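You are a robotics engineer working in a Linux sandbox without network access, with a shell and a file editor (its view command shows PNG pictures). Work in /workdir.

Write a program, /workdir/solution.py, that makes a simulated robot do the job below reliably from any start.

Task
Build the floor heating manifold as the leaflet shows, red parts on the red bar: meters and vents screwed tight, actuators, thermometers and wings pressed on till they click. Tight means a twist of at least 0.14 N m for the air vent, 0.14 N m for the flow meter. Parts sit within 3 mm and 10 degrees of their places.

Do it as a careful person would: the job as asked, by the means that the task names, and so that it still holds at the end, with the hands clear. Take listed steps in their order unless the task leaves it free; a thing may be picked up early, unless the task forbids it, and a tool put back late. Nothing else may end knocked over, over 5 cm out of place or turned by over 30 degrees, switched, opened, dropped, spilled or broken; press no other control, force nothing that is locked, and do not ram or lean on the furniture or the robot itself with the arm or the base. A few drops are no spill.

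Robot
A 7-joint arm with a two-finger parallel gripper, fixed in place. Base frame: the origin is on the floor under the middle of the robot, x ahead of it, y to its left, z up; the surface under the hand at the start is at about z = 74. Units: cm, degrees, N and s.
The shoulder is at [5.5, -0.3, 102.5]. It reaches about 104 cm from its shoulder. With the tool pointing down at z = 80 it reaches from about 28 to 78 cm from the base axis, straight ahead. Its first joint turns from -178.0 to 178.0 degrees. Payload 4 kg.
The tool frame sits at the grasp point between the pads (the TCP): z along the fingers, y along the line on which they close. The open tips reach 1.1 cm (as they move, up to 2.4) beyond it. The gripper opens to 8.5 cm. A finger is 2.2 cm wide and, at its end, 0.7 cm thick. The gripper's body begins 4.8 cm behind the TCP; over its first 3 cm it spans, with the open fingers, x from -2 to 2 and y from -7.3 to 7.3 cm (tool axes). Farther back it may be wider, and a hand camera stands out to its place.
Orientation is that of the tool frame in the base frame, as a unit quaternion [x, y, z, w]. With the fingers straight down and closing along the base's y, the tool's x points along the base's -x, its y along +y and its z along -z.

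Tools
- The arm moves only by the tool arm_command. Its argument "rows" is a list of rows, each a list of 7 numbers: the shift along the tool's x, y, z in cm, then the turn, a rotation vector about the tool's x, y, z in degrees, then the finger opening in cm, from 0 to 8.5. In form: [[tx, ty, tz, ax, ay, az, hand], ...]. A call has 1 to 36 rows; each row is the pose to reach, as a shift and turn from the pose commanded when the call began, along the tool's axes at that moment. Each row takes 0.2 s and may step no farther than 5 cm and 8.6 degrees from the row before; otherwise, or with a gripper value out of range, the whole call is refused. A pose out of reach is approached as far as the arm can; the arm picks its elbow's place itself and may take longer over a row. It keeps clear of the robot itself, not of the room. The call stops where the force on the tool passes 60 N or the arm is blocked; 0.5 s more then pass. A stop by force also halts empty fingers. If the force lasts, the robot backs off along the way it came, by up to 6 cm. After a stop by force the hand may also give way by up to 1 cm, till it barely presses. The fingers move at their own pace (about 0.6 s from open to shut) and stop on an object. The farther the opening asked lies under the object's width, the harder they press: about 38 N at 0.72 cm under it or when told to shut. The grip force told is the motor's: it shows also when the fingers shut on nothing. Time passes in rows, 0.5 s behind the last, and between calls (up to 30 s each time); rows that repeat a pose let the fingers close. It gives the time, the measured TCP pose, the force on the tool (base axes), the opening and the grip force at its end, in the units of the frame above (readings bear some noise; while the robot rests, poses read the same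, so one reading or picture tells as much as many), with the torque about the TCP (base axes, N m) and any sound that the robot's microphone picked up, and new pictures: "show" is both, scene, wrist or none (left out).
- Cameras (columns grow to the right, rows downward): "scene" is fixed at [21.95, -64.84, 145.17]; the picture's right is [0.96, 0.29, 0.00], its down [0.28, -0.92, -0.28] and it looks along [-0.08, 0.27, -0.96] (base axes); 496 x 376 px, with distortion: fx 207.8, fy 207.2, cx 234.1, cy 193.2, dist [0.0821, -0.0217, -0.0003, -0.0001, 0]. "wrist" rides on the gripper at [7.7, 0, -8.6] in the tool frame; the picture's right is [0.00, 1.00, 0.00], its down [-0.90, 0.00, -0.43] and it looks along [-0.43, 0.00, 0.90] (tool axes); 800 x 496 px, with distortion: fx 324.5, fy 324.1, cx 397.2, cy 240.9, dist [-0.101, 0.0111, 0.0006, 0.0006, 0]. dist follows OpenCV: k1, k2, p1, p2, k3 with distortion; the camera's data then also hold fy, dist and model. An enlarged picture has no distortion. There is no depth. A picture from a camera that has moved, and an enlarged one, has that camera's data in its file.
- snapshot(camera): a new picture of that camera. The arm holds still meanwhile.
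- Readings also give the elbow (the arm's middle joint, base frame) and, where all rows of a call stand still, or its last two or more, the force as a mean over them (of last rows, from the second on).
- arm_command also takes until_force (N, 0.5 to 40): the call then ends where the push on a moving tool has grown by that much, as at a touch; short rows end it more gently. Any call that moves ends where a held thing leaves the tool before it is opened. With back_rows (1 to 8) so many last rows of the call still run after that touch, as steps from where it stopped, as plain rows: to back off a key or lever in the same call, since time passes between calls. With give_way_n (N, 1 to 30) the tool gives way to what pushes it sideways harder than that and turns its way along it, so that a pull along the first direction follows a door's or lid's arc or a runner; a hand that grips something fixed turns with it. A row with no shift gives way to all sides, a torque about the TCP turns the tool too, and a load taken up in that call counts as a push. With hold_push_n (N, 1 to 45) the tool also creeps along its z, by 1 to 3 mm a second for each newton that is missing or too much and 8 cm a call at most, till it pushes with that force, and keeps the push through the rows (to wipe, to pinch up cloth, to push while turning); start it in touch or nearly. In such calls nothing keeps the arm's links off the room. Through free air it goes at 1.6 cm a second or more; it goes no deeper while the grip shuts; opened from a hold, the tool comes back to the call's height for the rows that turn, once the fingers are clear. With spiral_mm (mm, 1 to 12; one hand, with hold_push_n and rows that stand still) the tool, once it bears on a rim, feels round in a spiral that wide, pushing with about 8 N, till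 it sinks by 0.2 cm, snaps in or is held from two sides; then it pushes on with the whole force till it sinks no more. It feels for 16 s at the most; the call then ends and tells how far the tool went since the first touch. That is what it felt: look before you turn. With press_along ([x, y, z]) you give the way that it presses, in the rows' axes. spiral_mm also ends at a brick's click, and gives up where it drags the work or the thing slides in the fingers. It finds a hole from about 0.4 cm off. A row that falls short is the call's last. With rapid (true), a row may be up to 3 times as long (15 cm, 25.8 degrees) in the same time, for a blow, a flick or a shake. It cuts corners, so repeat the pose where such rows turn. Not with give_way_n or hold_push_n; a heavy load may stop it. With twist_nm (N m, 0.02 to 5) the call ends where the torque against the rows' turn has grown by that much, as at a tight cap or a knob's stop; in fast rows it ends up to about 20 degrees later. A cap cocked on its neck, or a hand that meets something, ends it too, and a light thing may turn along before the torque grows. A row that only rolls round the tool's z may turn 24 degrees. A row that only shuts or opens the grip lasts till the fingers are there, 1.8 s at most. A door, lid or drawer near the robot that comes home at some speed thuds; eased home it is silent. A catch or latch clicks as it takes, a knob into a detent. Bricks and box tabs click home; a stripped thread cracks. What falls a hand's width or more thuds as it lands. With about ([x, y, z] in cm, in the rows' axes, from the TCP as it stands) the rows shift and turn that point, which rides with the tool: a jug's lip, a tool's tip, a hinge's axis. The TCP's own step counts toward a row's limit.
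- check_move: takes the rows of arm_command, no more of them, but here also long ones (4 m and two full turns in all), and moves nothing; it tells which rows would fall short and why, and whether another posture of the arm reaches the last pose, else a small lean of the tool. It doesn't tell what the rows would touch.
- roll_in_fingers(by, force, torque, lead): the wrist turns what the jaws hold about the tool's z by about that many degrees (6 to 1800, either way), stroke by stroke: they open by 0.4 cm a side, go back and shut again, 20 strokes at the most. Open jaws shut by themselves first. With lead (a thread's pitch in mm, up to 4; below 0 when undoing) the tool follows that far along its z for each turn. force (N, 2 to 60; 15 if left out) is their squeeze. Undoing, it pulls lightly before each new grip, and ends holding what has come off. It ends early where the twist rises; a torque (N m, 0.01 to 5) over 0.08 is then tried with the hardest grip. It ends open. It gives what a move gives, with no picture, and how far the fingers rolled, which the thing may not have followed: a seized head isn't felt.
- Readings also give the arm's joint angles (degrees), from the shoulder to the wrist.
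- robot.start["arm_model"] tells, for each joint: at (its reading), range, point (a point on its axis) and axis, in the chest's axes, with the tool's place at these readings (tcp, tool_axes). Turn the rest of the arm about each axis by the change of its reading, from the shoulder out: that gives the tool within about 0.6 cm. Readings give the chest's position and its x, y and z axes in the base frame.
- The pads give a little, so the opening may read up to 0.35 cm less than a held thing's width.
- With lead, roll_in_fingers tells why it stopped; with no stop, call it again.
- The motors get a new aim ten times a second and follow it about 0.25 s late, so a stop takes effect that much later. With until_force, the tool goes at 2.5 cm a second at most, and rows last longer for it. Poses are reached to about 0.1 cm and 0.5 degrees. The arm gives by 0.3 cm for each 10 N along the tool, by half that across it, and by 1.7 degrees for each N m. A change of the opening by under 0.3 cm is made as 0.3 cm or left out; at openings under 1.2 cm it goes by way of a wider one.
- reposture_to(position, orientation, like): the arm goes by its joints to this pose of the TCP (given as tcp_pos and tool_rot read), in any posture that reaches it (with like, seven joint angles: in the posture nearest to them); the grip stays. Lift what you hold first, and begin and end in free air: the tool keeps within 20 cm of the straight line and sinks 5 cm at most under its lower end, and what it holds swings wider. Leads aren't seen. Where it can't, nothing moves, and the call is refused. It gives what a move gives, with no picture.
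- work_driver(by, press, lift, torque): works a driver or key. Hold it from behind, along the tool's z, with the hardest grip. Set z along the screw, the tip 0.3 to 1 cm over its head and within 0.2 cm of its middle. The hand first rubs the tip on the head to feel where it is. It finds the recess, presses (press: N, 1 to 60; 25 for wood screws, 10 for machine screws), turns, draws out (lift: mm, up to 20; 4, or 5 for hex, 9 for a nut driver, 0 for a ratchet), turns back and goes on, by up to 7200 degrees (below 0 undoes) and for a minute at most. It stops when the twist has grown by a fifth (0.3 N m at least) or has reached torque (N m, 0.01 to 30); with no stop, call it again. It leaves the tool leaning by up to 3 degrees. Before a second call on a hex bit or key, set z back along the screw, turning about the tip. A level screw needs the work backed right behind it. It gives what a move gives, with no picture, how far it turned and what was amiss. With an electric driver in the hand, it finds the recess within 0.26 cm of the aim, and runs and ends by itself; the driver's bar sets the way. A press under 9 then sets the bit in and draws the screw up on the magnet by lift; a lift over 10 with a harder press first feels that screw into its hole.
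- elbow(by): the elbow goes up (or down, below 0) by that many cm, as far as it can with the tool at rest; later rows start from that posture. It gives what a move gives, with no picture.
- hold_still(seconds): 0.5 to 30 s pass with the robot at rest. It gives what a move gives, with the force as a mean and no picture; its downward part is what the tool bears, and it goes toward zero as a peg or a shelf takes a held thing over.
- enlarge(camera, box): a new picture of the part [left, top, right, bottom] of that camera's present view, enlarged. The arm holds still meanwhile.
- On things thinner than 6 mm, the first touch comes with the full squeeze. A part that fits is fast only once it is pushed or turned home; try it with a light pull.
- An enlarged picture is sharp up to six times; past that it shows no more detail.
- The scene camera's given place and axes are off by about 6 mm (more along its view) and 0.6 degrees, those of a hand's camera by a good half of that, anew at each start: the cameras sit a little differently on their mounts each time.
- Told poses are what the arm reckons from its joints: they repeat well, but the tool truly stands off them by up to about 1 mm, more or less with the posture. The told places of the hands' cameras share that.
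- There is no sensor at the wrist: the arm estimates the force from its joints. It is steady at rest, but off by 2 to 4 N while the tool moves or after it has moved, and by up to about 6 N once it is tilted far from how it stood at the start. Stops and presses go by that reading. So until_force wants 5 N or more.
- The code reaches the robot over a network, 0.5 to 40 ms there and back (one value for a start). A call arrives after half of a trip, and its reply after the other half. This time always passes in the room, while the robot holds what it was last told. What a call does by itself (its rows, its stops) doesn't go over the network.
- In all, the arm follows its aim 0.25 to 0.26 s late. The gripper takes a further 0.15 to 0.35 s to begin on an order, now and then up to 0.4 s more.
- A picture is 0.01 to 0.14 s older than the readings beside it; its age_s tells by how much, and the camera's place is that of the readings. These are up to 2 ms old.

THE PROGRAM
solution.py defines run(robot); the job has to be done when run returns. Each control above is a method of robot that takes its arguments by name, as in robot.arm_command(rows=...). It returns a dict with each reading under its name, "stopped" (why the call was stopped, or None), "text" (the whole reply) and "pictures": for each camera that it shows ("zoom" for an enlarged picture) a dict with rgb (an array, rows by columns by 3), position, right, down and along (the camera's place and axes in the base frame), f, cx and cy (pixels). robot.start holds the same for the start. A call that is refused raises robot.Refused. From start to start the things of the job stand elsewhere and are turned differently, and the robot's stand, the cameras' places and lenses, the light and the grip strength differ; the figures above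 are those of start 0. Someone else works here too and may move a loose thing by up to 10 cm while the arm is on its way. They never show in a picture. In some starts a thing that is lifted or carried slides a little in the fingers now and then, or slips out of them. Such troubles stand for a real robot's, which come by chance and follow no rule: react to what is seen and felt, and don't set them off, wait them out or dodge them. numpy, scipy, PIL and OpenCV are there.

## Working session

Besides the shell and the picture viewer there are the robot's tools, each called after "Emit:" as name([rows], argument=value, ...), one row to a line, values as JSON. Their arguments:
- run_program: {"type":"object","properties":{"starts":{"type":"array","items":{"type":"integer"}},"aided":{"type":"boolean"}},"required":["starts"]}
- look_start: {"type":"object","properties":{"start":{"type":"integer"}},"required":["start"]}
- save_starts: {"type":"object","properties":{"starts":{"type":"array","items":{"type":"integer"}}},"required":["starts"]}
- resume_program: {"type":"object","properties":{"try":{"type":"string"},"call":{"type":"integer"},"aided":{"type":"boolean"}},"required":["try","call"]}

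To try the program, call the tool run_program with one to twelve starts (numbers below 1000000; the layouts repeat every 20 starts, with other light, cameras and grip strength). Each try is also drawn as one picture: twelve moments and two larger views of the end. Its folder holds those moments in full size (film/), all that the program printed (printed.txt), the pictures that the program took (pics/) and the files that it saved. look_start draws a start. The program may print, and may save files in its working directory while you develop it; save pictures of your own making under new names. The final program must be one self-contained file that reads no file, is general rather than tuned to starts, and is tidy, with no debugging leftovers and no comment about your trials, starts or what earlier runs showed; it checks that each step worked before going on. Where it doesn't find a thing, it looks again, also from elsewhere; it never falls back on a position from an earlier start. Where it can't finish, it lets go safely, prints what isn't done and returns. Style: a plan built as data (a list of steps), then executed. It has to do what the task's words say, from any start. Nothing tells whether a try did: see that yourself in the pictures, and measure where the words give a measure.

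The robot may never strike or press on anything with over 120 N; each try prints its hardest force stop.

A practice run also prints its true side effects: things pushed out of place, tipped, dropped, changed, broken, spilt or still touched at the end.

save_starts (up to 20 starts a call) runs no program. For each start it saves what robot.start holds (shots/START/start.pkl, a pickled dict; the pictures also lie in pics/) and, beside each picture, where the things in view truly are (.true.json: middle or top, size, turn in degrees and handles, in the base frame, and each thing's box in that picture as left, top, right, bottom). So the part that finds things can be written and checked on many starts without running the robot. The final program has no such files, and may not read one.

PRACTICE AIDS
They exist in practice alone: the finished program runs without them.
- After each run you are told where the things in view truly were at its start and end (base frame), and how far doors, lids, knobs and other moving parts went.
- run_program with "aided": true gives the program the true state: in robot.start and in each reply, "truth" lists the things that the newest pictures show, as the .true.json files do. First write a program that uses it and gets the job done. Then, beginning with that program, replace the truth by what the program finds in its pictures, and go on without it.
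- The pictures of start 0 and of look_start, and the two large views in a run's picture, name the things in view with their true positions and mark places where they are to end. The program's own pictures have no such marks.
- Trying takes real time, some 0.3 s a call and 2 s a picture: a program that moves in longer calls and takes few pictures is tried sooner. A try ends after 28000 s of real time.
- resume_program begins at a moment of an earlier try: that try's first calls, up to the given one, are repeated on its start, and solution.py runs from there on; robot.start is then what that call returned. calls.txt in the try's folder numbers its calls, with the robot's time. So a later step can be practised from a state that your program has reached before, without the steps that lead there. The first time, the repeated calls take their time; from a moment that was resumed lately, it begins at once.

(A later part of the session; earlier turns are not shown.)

```bash
cd /workdir; ls; ls dev dev/src; cat dev/src/00_head.py dev/src/40_kin.py
```

```text
dev
pics
runs
shots
solution.py
start0
v
dev:
base0.py
collect1.py
meas1.py
meas2.py
meas3.py
mont.py
src
tk.py
x5.pkl

dev/src:
00_head.py
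40_kin.py
"""Builds the floor heating manifold in the order of its leaflet.

The hand camera is calibrated on the manifold's bores. Parts are found by fitting solid models to
enlarged pictures. Each part is gripped in a way that also lets it be set upright on its place,
measured again in the fingers, put on by touch, then screwed or pressed home and looked at.
Units: cm, degrees, N.
"""
from dataclasses import dataclass, field

import cv2
import numpy as np
from scipy.optimize import least_squares
from scipy.spatial.transform import Rotation

cv2.setNumThreads(1)

EX, EY, UP = np.eye(3)


class Trouble(Exception):
    """A step did not work out; it may be tried again."""


# ---------------------------------------------------------------------------------------------
# Poses (4 x 4 matrices; all helpers also take stacks of them)
# ---------------------------------------------------------------------------------------------

def unit(v):
    v = np.asarray(v, float)
    return v / np.maximum(np.linalg.norm(v, axis=-1, keepdims=True), 1e-12)


def wrap(angle, period=360.0):
    return (angle + period / 2) % period - period / 2


def heading(v):
    v = np.asarray(v)
    return np.degrees(np.arctan2(v[..., 1], v[..., 0]))


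def level(angle):
    """The horizontal unit vector with this heading."""
    return np.array([np.cos(np.radians(angle)), np.sin(np.radians(angle)), 0.0])


def angle_between(a, b):
    return np.degrees(np.arccos(np.clip((unit(a) * unit(b)).sum(-1), -1, 1)))


def shift(v):
    v = np.asarray(v, float)
    pose = np.tile(np.eye(4), v.shape[:-1] + (1, 1))
    pose[..., :3, 3] = v
    return pose


def turn(axis, angle):
    """The rotation about a unit axis through the origin."""
    a = np.radians(np.asarray(angle, float))[..., None, None]
    k = np.zeros((4, 4))
    k[:3, :3] = np.cross(np.eye(3), axis)
    return np.eye(4) + np.sin(a) * k + (1 - np.cos(a)) * (k @ k)


def make_pose(rotation, position):
    pose = shift(position)
    pose[..., :3, :3] = rotation
    return pose


def twist(x):
    """The pose of a shift (cm) and a rotation vector (degrees)."""
    return make_pose(Rotation.from_rotvec(x[3:6], degrees=True).as_matrix(), x[:3])


def untwist(pose):
    return np.r_[pose[:3, 3], Rotation.from_matrix(pose[:3, :3]).as_rotvec(degrees=True)]


def inverse(pose):
    return np.linalg.inv(pose)


def apply(pose, points):
    return np.asarray(points, float) @ np.swapaxes(pose[..., :3, :3], -1, -2) + (
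        pose[..., None, :3, 3] if pose.ndim > 2 else pose[:3, 3])


def raised(pose, height):
    return shift(height * UP) @ pose


FLIP = turn(EY, 180)


def hand_down(facing, lean=0.0):
    """The tool pointing down, its camera on the side opposite to `facing`; it leans that way."""
    return turn(UP, facing) @ turn(EY, -lean) @ FLIP


# ---------------------------------------------------------------------------------------------
# Arm kinematics
# ---------------------------------------------------------------------------------------------

class Kinematics:
    """The arm's model, solved with the elbow straight up (third joint at zero)."""

    def __init__(self, start):
        model = start["arm_model"]
        chest = make_pose(np.array(start["chest axes"]).T, start["chest position"])
        self.zero = np.array(model["at"])
        self.limits = np.array(model["range"])
        self.points = apply(chest, model["point"])
        self.axes = unit(np.array(model["axis"]) @ chest[:3, :3].T)
        axes = Rotation.from_matrix(np.array(model["tool_axes"]).T).as_matrix()
        self.tool = chest @ make_pose(axes, model["tcp"])
        tool, points, _ = self.forward(np.zeros(7))
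        self.shoulder = np.r_[points[0, 0, :2], points[0, 1, 2]]
        self.upper, self.fore, self.hand = np.diff([*points[0, [1, 3, 5], 2], tool[0, 2, 3]])

    def forward(self, joints):
        """Tool poses, and the points and axes of the joints."""
        joints = np.atleast_2d(joints)
        pose = np.tile(np.eye(4), (len(joints), 1, 1))
        points, axes = np.zeros((2, len(joints), 7, 3))
        for j, (point, axis) in enumerate(zip(self.points, self.axes)):
            points[:, j] = pose[:, :3, :3] @ point + pose[:, :3, 3]
            axes[:, j] = pose[:, :3, :3] @ axis
            link = turn(axis, joints[:, j] - self.zero[j])
            link[:, :3, 3] = point - link[:, :3, :3] @ point
            pose = pose @ link
        return pose @ self.tool, points, axes

    def polish(self, poses, joints, rounds=8):
        """Joint angles near these that reach the poses, and their margins to the limits."""
        joints = np.array(np.atleast_2d(joints), float)
        free = [0, 1, 3, 4, 5, 6]
        for _ in range(rounds):
            tool, points, axes = self.forward(joints)
            miss = np.hstack([(poses[..., :3, 3] - tool[:, :3, 3]) / 30,
                              np.cross(tool[:, :3, :3], poses[..., :3, :3], axis=-2).sum(-1) / 2])
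            arms = np.cross(axes, tool[:, None, :3, 3] - points) / 30
            jac = np.concatenate([arms, axes], 2)[:, free]
            step = np.linalg.solve(jac @ jac.transpose(0, 2, 1) + 3e-4 * np.eye(6),
                                   jac @ miss[..., None])[..., 0]
            joints[:, free] += np.degrees(np.clip(step, -0.5, 0.5))
        margin = np.minimum(joints - self.limits[:, 0], self.limits[:, 1] - joints)
        margin[:, 3] = np.minimum(margin[:, 3], joints[:, 3] - 12)
        return joints, np.where(np.abs(miss).max(1) < 4e-3, margin.min(1), -99.0)

    def solve(self, poses):
        """Both wrist postures for each pose: joints (n, 2, 7) and margins (n, 2)."""
        poses = poses.reshape(-1, 4, 4)
        wrist = poses[:, :3, 3] - self.hand * poses[:, :3, 2] - self.shoulder
        out, span = np.hypot(wrist[:, 0], wrist[:, 1]), np.linalg.norm(wrist, axis=1)
        bend = np.arccos(np.clip((span ** 2 - self.upper ** 2 - self.fore ** 2)
                                 / (2 * self.upper * self.fore), -0.99, 0.99))
        joints = np.zeros((len(poses), 7))
        joints[:, 0] = heading(wrist)
        joints[:, 1] = np.degrees(np.arctan2(out, wrist[:, 2]) - np.arctan2(
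            self.fore * np.sin(bend), self.upper + self.fore * np.cos(bend)))
        joints[:, 3] = np.degrees(bend)
        _, _, axes = self.forward(joints)
        along, across = -axes[:, 4], axes[:, 5]
        ahead = np.cross(across, along)
        z = poses[:, :3, 2]
        joints[:, 4] = -np.degrees(np.arctan2((z * across).sum(1), (z * ahead).sum(1)))
        joints[:, 5] = angle_between(z, along)
        tool = self.forward(joints)[0]
        joints[:, 6] = -heading((poses[:, None, :3, 0] @ tool[:, :3, :3])[:, 0])
        flipped = joints * [1, 1, 1, 1, 1, -1, 1] + [0, 0, 0, 0, 180, 0, 180]
        both = wrap(np.stack([joints, flipped], 1)).reshape(-1, 7)
        both, margin = self.polish(np.repeat(poses, 2, 0), both)
        return both.reshape(-1, 2, 7), margin.reshape(-1, 2)
```

```bash
cd /workdir; cat dev/collect1.py; cat dev/meas1.py; cat dev/meas2.py; cat dev/mont.py; ls runs; ls runs/010_start0 runs/010_start0/pics
```

```text
import pickle
LENS = make_pose(np.array([[0, 1, 0], [-.9026, 0, -.4305], [-.4305, 0, .9026]]).T, [7.7, 0, -8.6])
def measured(r): return make_pose(Rotation.from_quat(r['tool_rot']).as_matrix(), r['tcp_pos'])
def look_poses(P, az, el, dist, rolls, row=145):
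    v=np.cos(np.radians(el))*level(az)+np.sin(np.radians(el))*UP
    base=shift(np.array(P)+dist*v)@turn(UP,az)@turn(EY,90-el)@FLIP
    off=25.5+np.degrees(np.arctan((row-241)/324.))
    return base@turn(UP,np.asarray(rolls,float))@turn(EY,off)@shift(-LENS[:3,3])
def run(robot):
    kin=Kinematics(robot.start); st={'r':robot.start}; data=[]; truth={}
    def note(r):
        for t in r.get('truth',[]):
            k=[k for k in truth if k[0]==t['name'] and np.linalg.norm(np.array(k[1])-t['centre'])<1.2]
            truth[k[0] if k else (t['name'],tuple(t['centre']))]=t
    def go(poses):
        J,m=kin.solve(poses); q=np.array(st['r']['joint angles'])
        cost=np.abs(J-q).max(2)+np.where(m>8,0,1e4); i,b=np.unravel_index(cost.argmin(),cost.shape)
        if cost[i,b]>1e4: print('no ik'); return False
        T=poses.reshape(-1,4,4)[i]; t0=st['r']['time_s']
        try: st['r']=r=robot.reposture_to(position=T[:3,3].tolist(),orientation=Rotation.from_matrix(T[:3,:3]).as_quat().tolist(),like=J[i,b].tolist())
        except robot.Refused as e: print('refused',e,T[:3,3],J[i,b].round()); return False
        d=np.abs(np.array(r['joint angles'])-J[i,b]).max()
        print('go',(J[i,b]-q).round(),'t %.1f'%(r['time_s']-t0),'dev %.1f'%d,r['stopped'] or '')
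        return True
    def shot(tag,box):
        r=robot.enlarge(camera='wrist',box=box); note(r)
        data.append(dict(tag=tag,pic=r['pictures']['zoom'],tool=measured(st['r']),gap=st['r']['finger_gap']))
    note(robot.start)
    azs=[-75,-37,0,37,75]
    if robot.start['tcp_pos'][1]>0: azs=azs[::-1]
    for az in azs:
        if go(shift(np.array([6,0,113.])+42*level(az))@hand_down(az+180,-28)): shot(('pan',az),[0,0,800,496])
    M=[t for t in truth.values() if t['name']=='heating manifold'][0]; c=np.array(M['centre']); c[2]=82; a0=heading(c)
    for az,el,d,rolls in ((a0,88,33,[70,110]),(a0,88,26,[-70,-110]),(a0+90,60,30,range(0,360,20)),(a0-90,60,30,range(0,360,20))):
        if go(look_poses(c,az,el,d,list(rolls))): shot(('cal',az,el),[170,5,630,290])
    for side in (1,-1):
        P=np.array([t['centre'] for t in truth.values() if t['size'][0]<7 and side*wrap(heading(t['centre'])-a0)>0]); p=(P.min(0)+P.max(0))/2; p[2]=75; a=heading(p)
        for az,el in ((a+180,68),(a+110,66),(a-110,66)):
            if go(look_poses(p,az,el,44,list(range(0,360,20)))): shot(('survey',side,az,el),[165,0,635,290])
    pickle.dump(dict(start={k:v for k,v in robot.start.items()},data=data,truth=list(truth.values())),open('data.pkl','wb'))
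    print(len(truth),[t for t in truth.values() if t['size'][0]>7 and t['name']!='heating manifold'],file=open('big.txt','w'))
import pickle,numpy as np,cv2
from scipy.optimize import least_squares
from scipy.ndimage import map_coordinates,gaussian_filter
from scipy.spatial.transform import Rotation as Rot
D=pickle.load(open('runs/005_start5/data.pkl','rb'))
V=[d for d in D['data'] if d['tag'][0]=='man']
print(V[0]['tcp'],V[0]['rot'],{k:v for k,v in V[0]['pic'].items() if k!='rgb'},V[0]['pic']['rgb'].shape)
def cam(pic,h):
    R=np.array([pic['right'],pic['down'],pic['along']]).T
    R=Rot.from_matrix(R).as_matrix()
    return pic['position']+R@h[:3], R@Rot.from_rotvec(h[3:6],degrees=True).as_matrix(), pic['f']*(1+h[6])
def proj(pic,h,P):
    c,R,f=cam(pic,h); d=(P-c)@R
    return np.stack([pic['cx']+f*d[...,0]/d[...,2],pic['cy']+f*d[...,1]/d[...,2]],-1)
th=np.linspace(0,2*np.pi,32,endpoint=False)
def pts(x,dr=0):
    c,s=np.cos(np.radians(x[3])),np.sin(np.radians(x[3]))
    L=np.array([[px,py,0] for py in (-x[9],x[9]) for px in x[4:9]-x[6]])
    L=L[:,None]+(x[10]+dr)*np.stack([np.cos(th),np.sin(th),0*th],1)
    return (L@np.array([[c,-s,0],[s,c,0],[0,0,1]]).T+x[:3]).reshape(-1,3)
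# init from dark blobs
cs=[]
for v in V[:1]:
    g=v['pic']['rgb'].max(2); n,l,st,ce=cv2.connectedComponentsWithStats((g<80).astype(np.uint8))
    c,R,f=cam(v['pic'],np.zeros(7))
    for i in range(1,n):
        if st[i,4]>400 and st[i,4]>0.7*st[i,2]*st[i,3]:
            d=R@[(ce[i,0]-v['pic']['cx'])/f,(ce[i,1]-v['pic']['cy'])/f,1]; cs.append(c+d*(81.9-c[2])/d[2])
cs=np.array(cs); print(cs.round(2))
x=np.array([53.2,-9.6,81.9,-88,-10.5,-5,0,5,10.5,5,0.85]+[0]*7,float); x[:2]=cs.mean(0)[:2]
for it,rng in enumerate([14,12,8,5,3,3]):
    obs=[]
    for v in V:
        pic=v['pic']; g=gaussian_filter(np.log(pic['rgb'].max(2)+20.),0.8)
        u=proj(pic,x[11:],pts(x)); U=u.reshape(10,32,2); t=(np.roll(U,-1,1)-np.roll(U,1,1)).reshape(-1,2); n=np.stack([t[:,1],-t[:,0]],1); n/=np.linalg.norm(n,axis=1,keepdims=True)
        n*=np.sign(((proj(pic,x[11:],pts(x,0.1))-u)*n).sum(1))[:,None]
        s=np.arange(-rng,rng+.1,.25); S=u[:,None]+s[:,None]*n[:,None]
        I=map_coordinates(g,[S[...,1],S[...,0]],order=1,mode='nearest'); G=np.gradient(I,axis=1)*4
        k=G.argmax(1); ok=(G.max(1)>0.1)&(u>5).all(1)&(u<[795,490]).all(1)
        obs.append((ok,u+s[k][:,None]*n,n))
    def res(y):
        r=[((proj(v['pic'],y[11:],pts(y))-e)*n).sum(1)[ok] for v,(ok,e,n) in zip(V,obs)]
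        return np.concatenate(r+[[y[6]*100,(y[9]-5)*1e4,y[17]*1e4]])
    x=least_squares(res,x,loss='soft_l1',f_scale=0.5).x
    np.set_printoptions(suppress=True,linewidth=200); print(x.round(3),np.median(np.abs(res(x))))
for v,(ok,e,n) in zip(V,obs):
    r=((proj(v['pic'],x[11:],pts(x))-e)*n).sum(1)[ok]; sh=np.linalg.lstsq(n[ok],r,rcond=None)[0]; print(v['tag'],ok.sum(),np.median(abs(r)).round(2),sh.round(2))
pickle.dump(x,open('dev/x5.pkl','wb'))
import pickle,numpy as np,cv2,sys
from scipy.spatial.transform import Rotation as Rot
D=pickle.load(open('runs/005_start5/data.pkl','rb')); x=pickle.load(open('dev/x5.pkl','rb')); h=x[11:]
def cam(pic,h):
    R=np.array([pic['right'],pic['down'],pic['along']]).T
    R=Rot.from_matrix(R).as_matrix()
    return pic['position']+R@h[:3], R@Rot.from_rotvec(h[3:6],degrees=True).as_matrix(), pic['f']*(1+h[6])
def proj(pic,h,P):
    c,R,f=cam(pic,h); d=(P-c)@R
    return np.stack([pic['cx']+f*d[...,0]/d[...,2],pic['cy']+f*d[...,1]/d[...,2]],-1)
def ortho(pic,h,o,ex,ey,xr,yr,s=60,grid=0.5):
    X,Y=np.meshgrid(np.arange(xr[0],xr[1],1/s),np.arange(yr[1],yr[0],-1/s))
    u=proj(pic,h,o+X[...,None]*ex+Y[...,None]*ey).astype(np.float32)
    im=cv2.remap(pic['rgb'][...,::-1].copy(),u[...,0],u[...,1],cv2.INTER_CUBIC); ov=im.copy()
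    for g in np.arange(np.ceil(xr[0]/grid)*grid,xr[1],grid):
        k=int(round((g-xr[0])*s)); cv2.line(ov,(k,0),(k,5000),(0,255,0) if g%1==0 else (255,255,0),1)
        if g%1==0: cv2.putText(im,'%d'%g,(k+2,12),0,0.45,(0,0,0),1)
    for g in np.arange(np.ceil(yr[0]/grid)*grid,yr[1],grid):
        k=int(round((yr[1]-g)*s)); cv2.line(ov,(0,k),(5000,k),(0,255,0) if g%1==0 else (255,255,0),1)
        if g%1==0: cv2.putText(im,'%d'%g,(2,k-2),0,0.45,(0,0,0),1)
    return cv2.addWeighted(im,0.7,ov,0.3,0)
if __name__=='__main__':
    V=[d for d in D['data'] if d['tag'][0]=='man']
    c,s=np.cos(np.radians(x[3])),np.sin(np.radians(x[3])); ex=np.array([c,s,0]); ey=np.array([-s,c,0]); ez=np.array([0,0,1.])
    print('centre in port frame',(np.array([53.2,-7.3,78.1])-x[:3])@np.array([ex,ey,ez]).T)
    o=np.array([x[0],x[1],0])
    a=ortho(V[0]['pic'],h,o+[0,0,75.2],ex,ey,(-20,16),(-9,9),40,1)
    b=ortho(V[3]['pic'],h,o-5*ey,ex,ez,(-20,16),(78,84),40,1)
    d=ortho(V[4]['pic'],h,o-5*ey,ex,ez,(-20,16),(78,84),40,1)
    cv2.imwrite('v/a.png',np.vstack([a,b,d]))
import sys,cv2,numpy as np,glob
out,cols,w=sys.argv[1],int(sys.argv[2]),int(sys.argv[3]); fs=sys.argv[4:]
rot=False
if fs[0]=='rot': rot=True; fs=fs[1:]
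ims=[]
for f in fs:
    i=cv2.imread(f)
    if rot: i=i[::-1,::-1].copy()
    i=cv2.resize(i,(w,int(i.shape[0]*w/i.shape[1])),interpolation=cv2.INTER_AREA)
    cv2.putText(i,f.split('/')[-1][:-4],(3,14),0,0.5,(0,255,0),1); ims.append(i)
h=max(i.shape[0] for i in ims)
ims=[np.vstack([i,np.zeros((h-i.shape[0],w,3),np.uint8)]) for i in ims]
while len(ims)%cols: ims.append(ims[0]*0)
cv2.imwrite(out,np.vstack([np.hstack(ims[k:k+cols]) for k in range(0,len(ims),cols)]))
002_start3
003_start3
004_start3
005_start5
006_start5
007_start5
008_start5
009_start25
009_start5
010_start0
010_start1
010_start12
010_start13
010_start14
010_start16
010_start18
010_start2
010_start4
010_start6
010_start7
010_start9
runs/010_start0:
big.txt
calls.txt
data.pkl
film
film.png
log.txt
pics
printed.txt
solution.py

runs/010_start0/pics:
000_scene.json
000_scene.png
000_wrist.json
000_wrist.png
003_zoom.json
003_zoom.png
005_zoom.json
005_zoom.png
007_zoom.json
007_zoom.png
010_zoom.json
010_zoom.png
012_zoom.json
012_zoom.png
015_zoom.json
015_zoom.png
018_zoom.json
018_zoom.png
020_zoom.json
020_zoom.png
023_zoom.json
023_zoom.png
025_zoom.json
025_zoom.png
028_zoom.json
028_zoom.png
030_zoom.json
030_zoom.png
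033_zoom.json
033_zoom.png
035_zoom.json
035_zoom.png
038_zoom.json
038_zoom.png
```

```bash
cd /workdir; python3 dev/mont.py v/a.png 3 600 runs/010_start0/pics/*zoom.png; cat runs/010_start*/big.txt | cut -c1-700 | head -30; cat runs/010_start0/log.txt
```

```text
16 []
16 []
16 []
16 []
16 []
16 []
16 []
16 []
16 []
16 []
16 []
16 []
go [-14. -20.  -0.  13.  -0. -21. 119.] t 6.7 dev 3.4 
go [35.  0. -3. -0. -0. -0.  0.] t 2.4 dev 1.7 
go [38.  0.  2. -0. -0.  0.  0.] t 2.4 dev 3.5 
go [40.  0.  3. -0.  1.  0. -1.] t 2.5 dev 0.6 
go [38. -0.  1.  0. -0. -0.  0.] t 2.3 dev 4.1 
go [-138.   49.    4.  -61.   -6.   47.  123.] t 9.5 dev 1.0 
go [  21.  -14.   -1.   37.   17.  -30. -203.] t 10.9 dev 2.8 
go [23.  2. -3.  8. 27.  5.  6.] t 2.1 dev 1.3 
go [-52.  11.  -1. -36. -53.  21. -19.] t 3.5 dev 2.8 
go [ 58. -39.  -3.  47.  29. -33. -63.] t 3.9 dev 2.0 
go [ 32.  28.   2. -24.  21.  25.  20.] t 2.1 dev 1.4 
go [-59.  -9.   1.  -1. -45.  -4.  45.] t 3.4 dev 0.6 
go [-34.  -5.  -1.  13.  28. -27. -25.] t 2.9 dev 3.6 
go [ 19.  20.  -4. -22.  22.  24.  30.] t 3.0 dev 0.4 
go [-47.   7.  -0. -29. -48.  16.   8.] t 3.3 dev 0.2 
```

View /workdir/v/a.png

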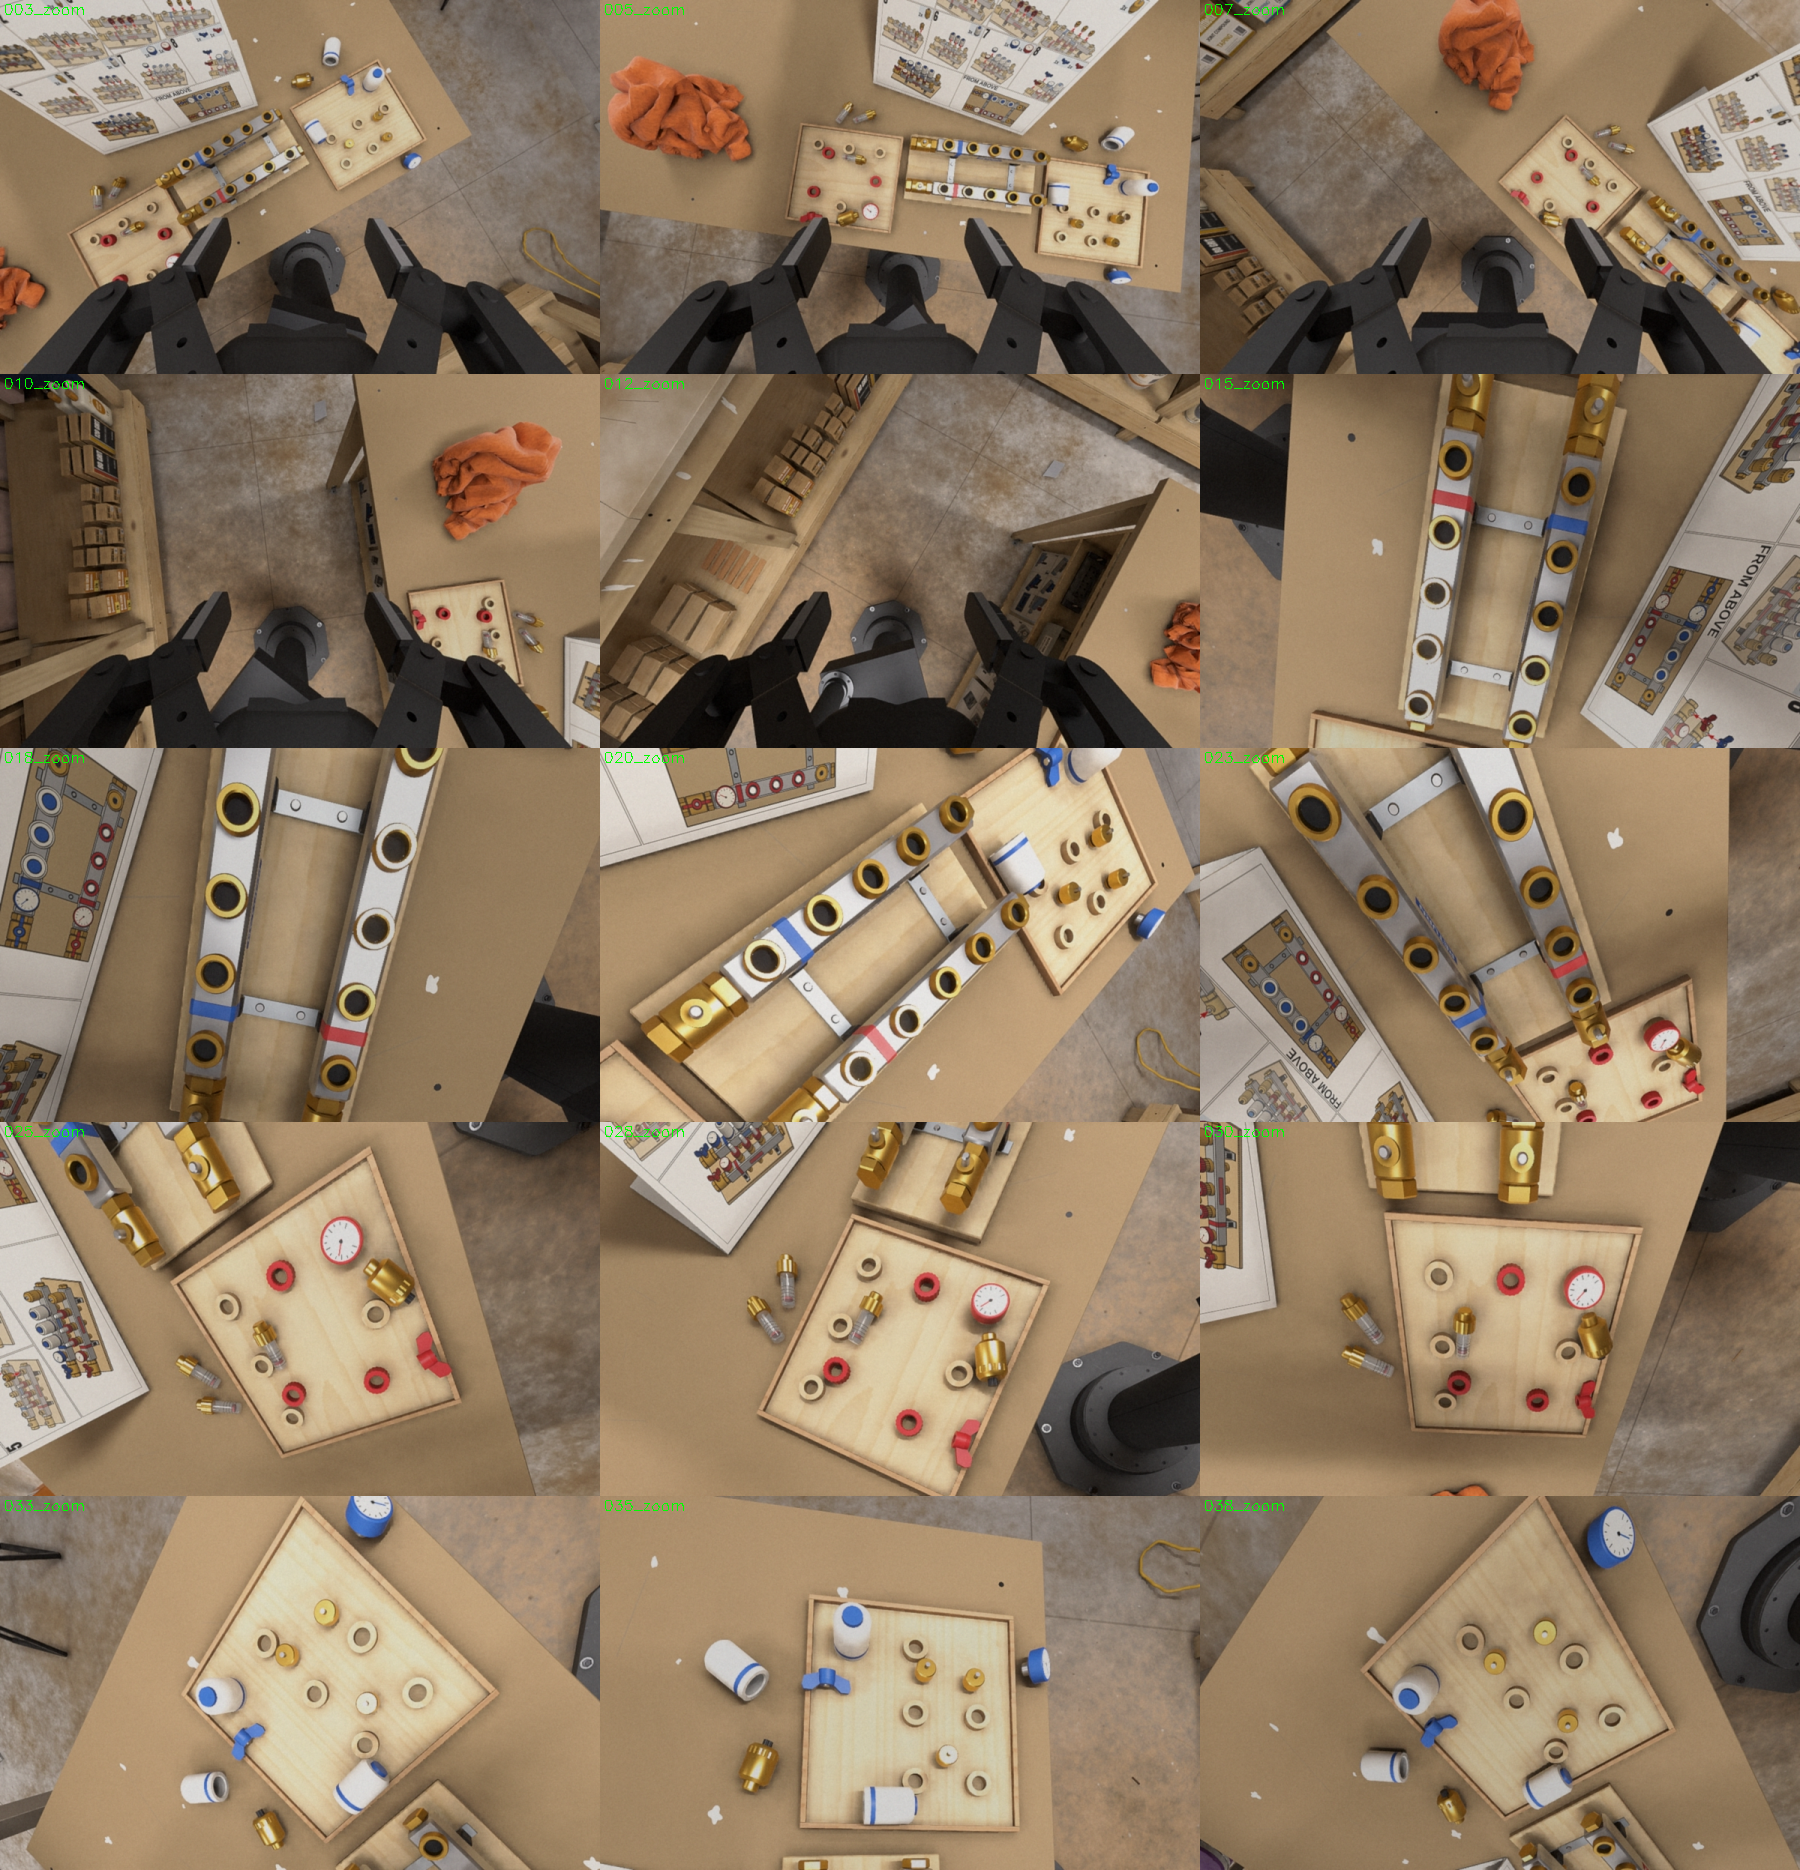

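```bash
cd /workdir; cat > dev/data.py <<'E'
import pickle,glob,numpy as np
STARTS=[0,1,2,4,6,7,9,12,13,14,16,18]
def load(s): return pickle.load(open(f'/workdir/runs/010_start{s}/data.pkl','rb'))
E
python3 - <<'E'
import sys; sys.path.insert(0,'dev')
from data import *; import cv2
ims=[]
for s in STARTS[1:]:
    D=load(s)
    for side in (1,-1):
        v=[d for d in D['data'] if d['tag'][0]=='survey' and d['tag'][1]==side][0]
        i=cv2.resize(v['pic']['rgb'][...,::-1],(500,308),interpolation=cv2.INTER_AREA); cv2.putText(i,str(s),(3,16),0,0.6,(0,255,0),2); ims.append(i)
while len(ims)%4: ims.append(ims[0]*0)
cv2.imwrite('v/a.png',np.vstack([np.hstack(ims[k:k+4]) for k in range(0,len(ims),4)]))
print(D['truth'][:3]); print(D['start'].keys())
E
```

```text
[{'name': 'heating manifold', 'centre': [39.7, -35.5, 78.1], 'size': [33.0, 17.0, 8.2], 'yaw': 44.0, 'tilt': 0, 'foot_top_z': [74.0, 82.2]}, {'name': 'locking ring', 'centre': [71.9, -8.1, 75.2], 'size': [3.0, 2.9, 1.3], 'yaw': -77.0, 'tilt': 0, 'foot_top_z': [74.6, 75.9]}, {'name': 'valve insert', 'centre': [27.3, -53.5, 76.0], 'size': [2.3, 2.3, 2.9], 'yaw': -72.0, 'tilt': 0, 'foot_top_z': [74.6, 77.5]}]
dict_keys(['stopped', 'text', 'time_s', 'tcp_pos', 'tool_rot', 'ft_force', 'ft_torque', 'finger_gap', 'grasp_force', 'joint angles', 'elbow', 'chest position', 'chest axes', 'truth', 'pictures', 'arm_model'])
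```

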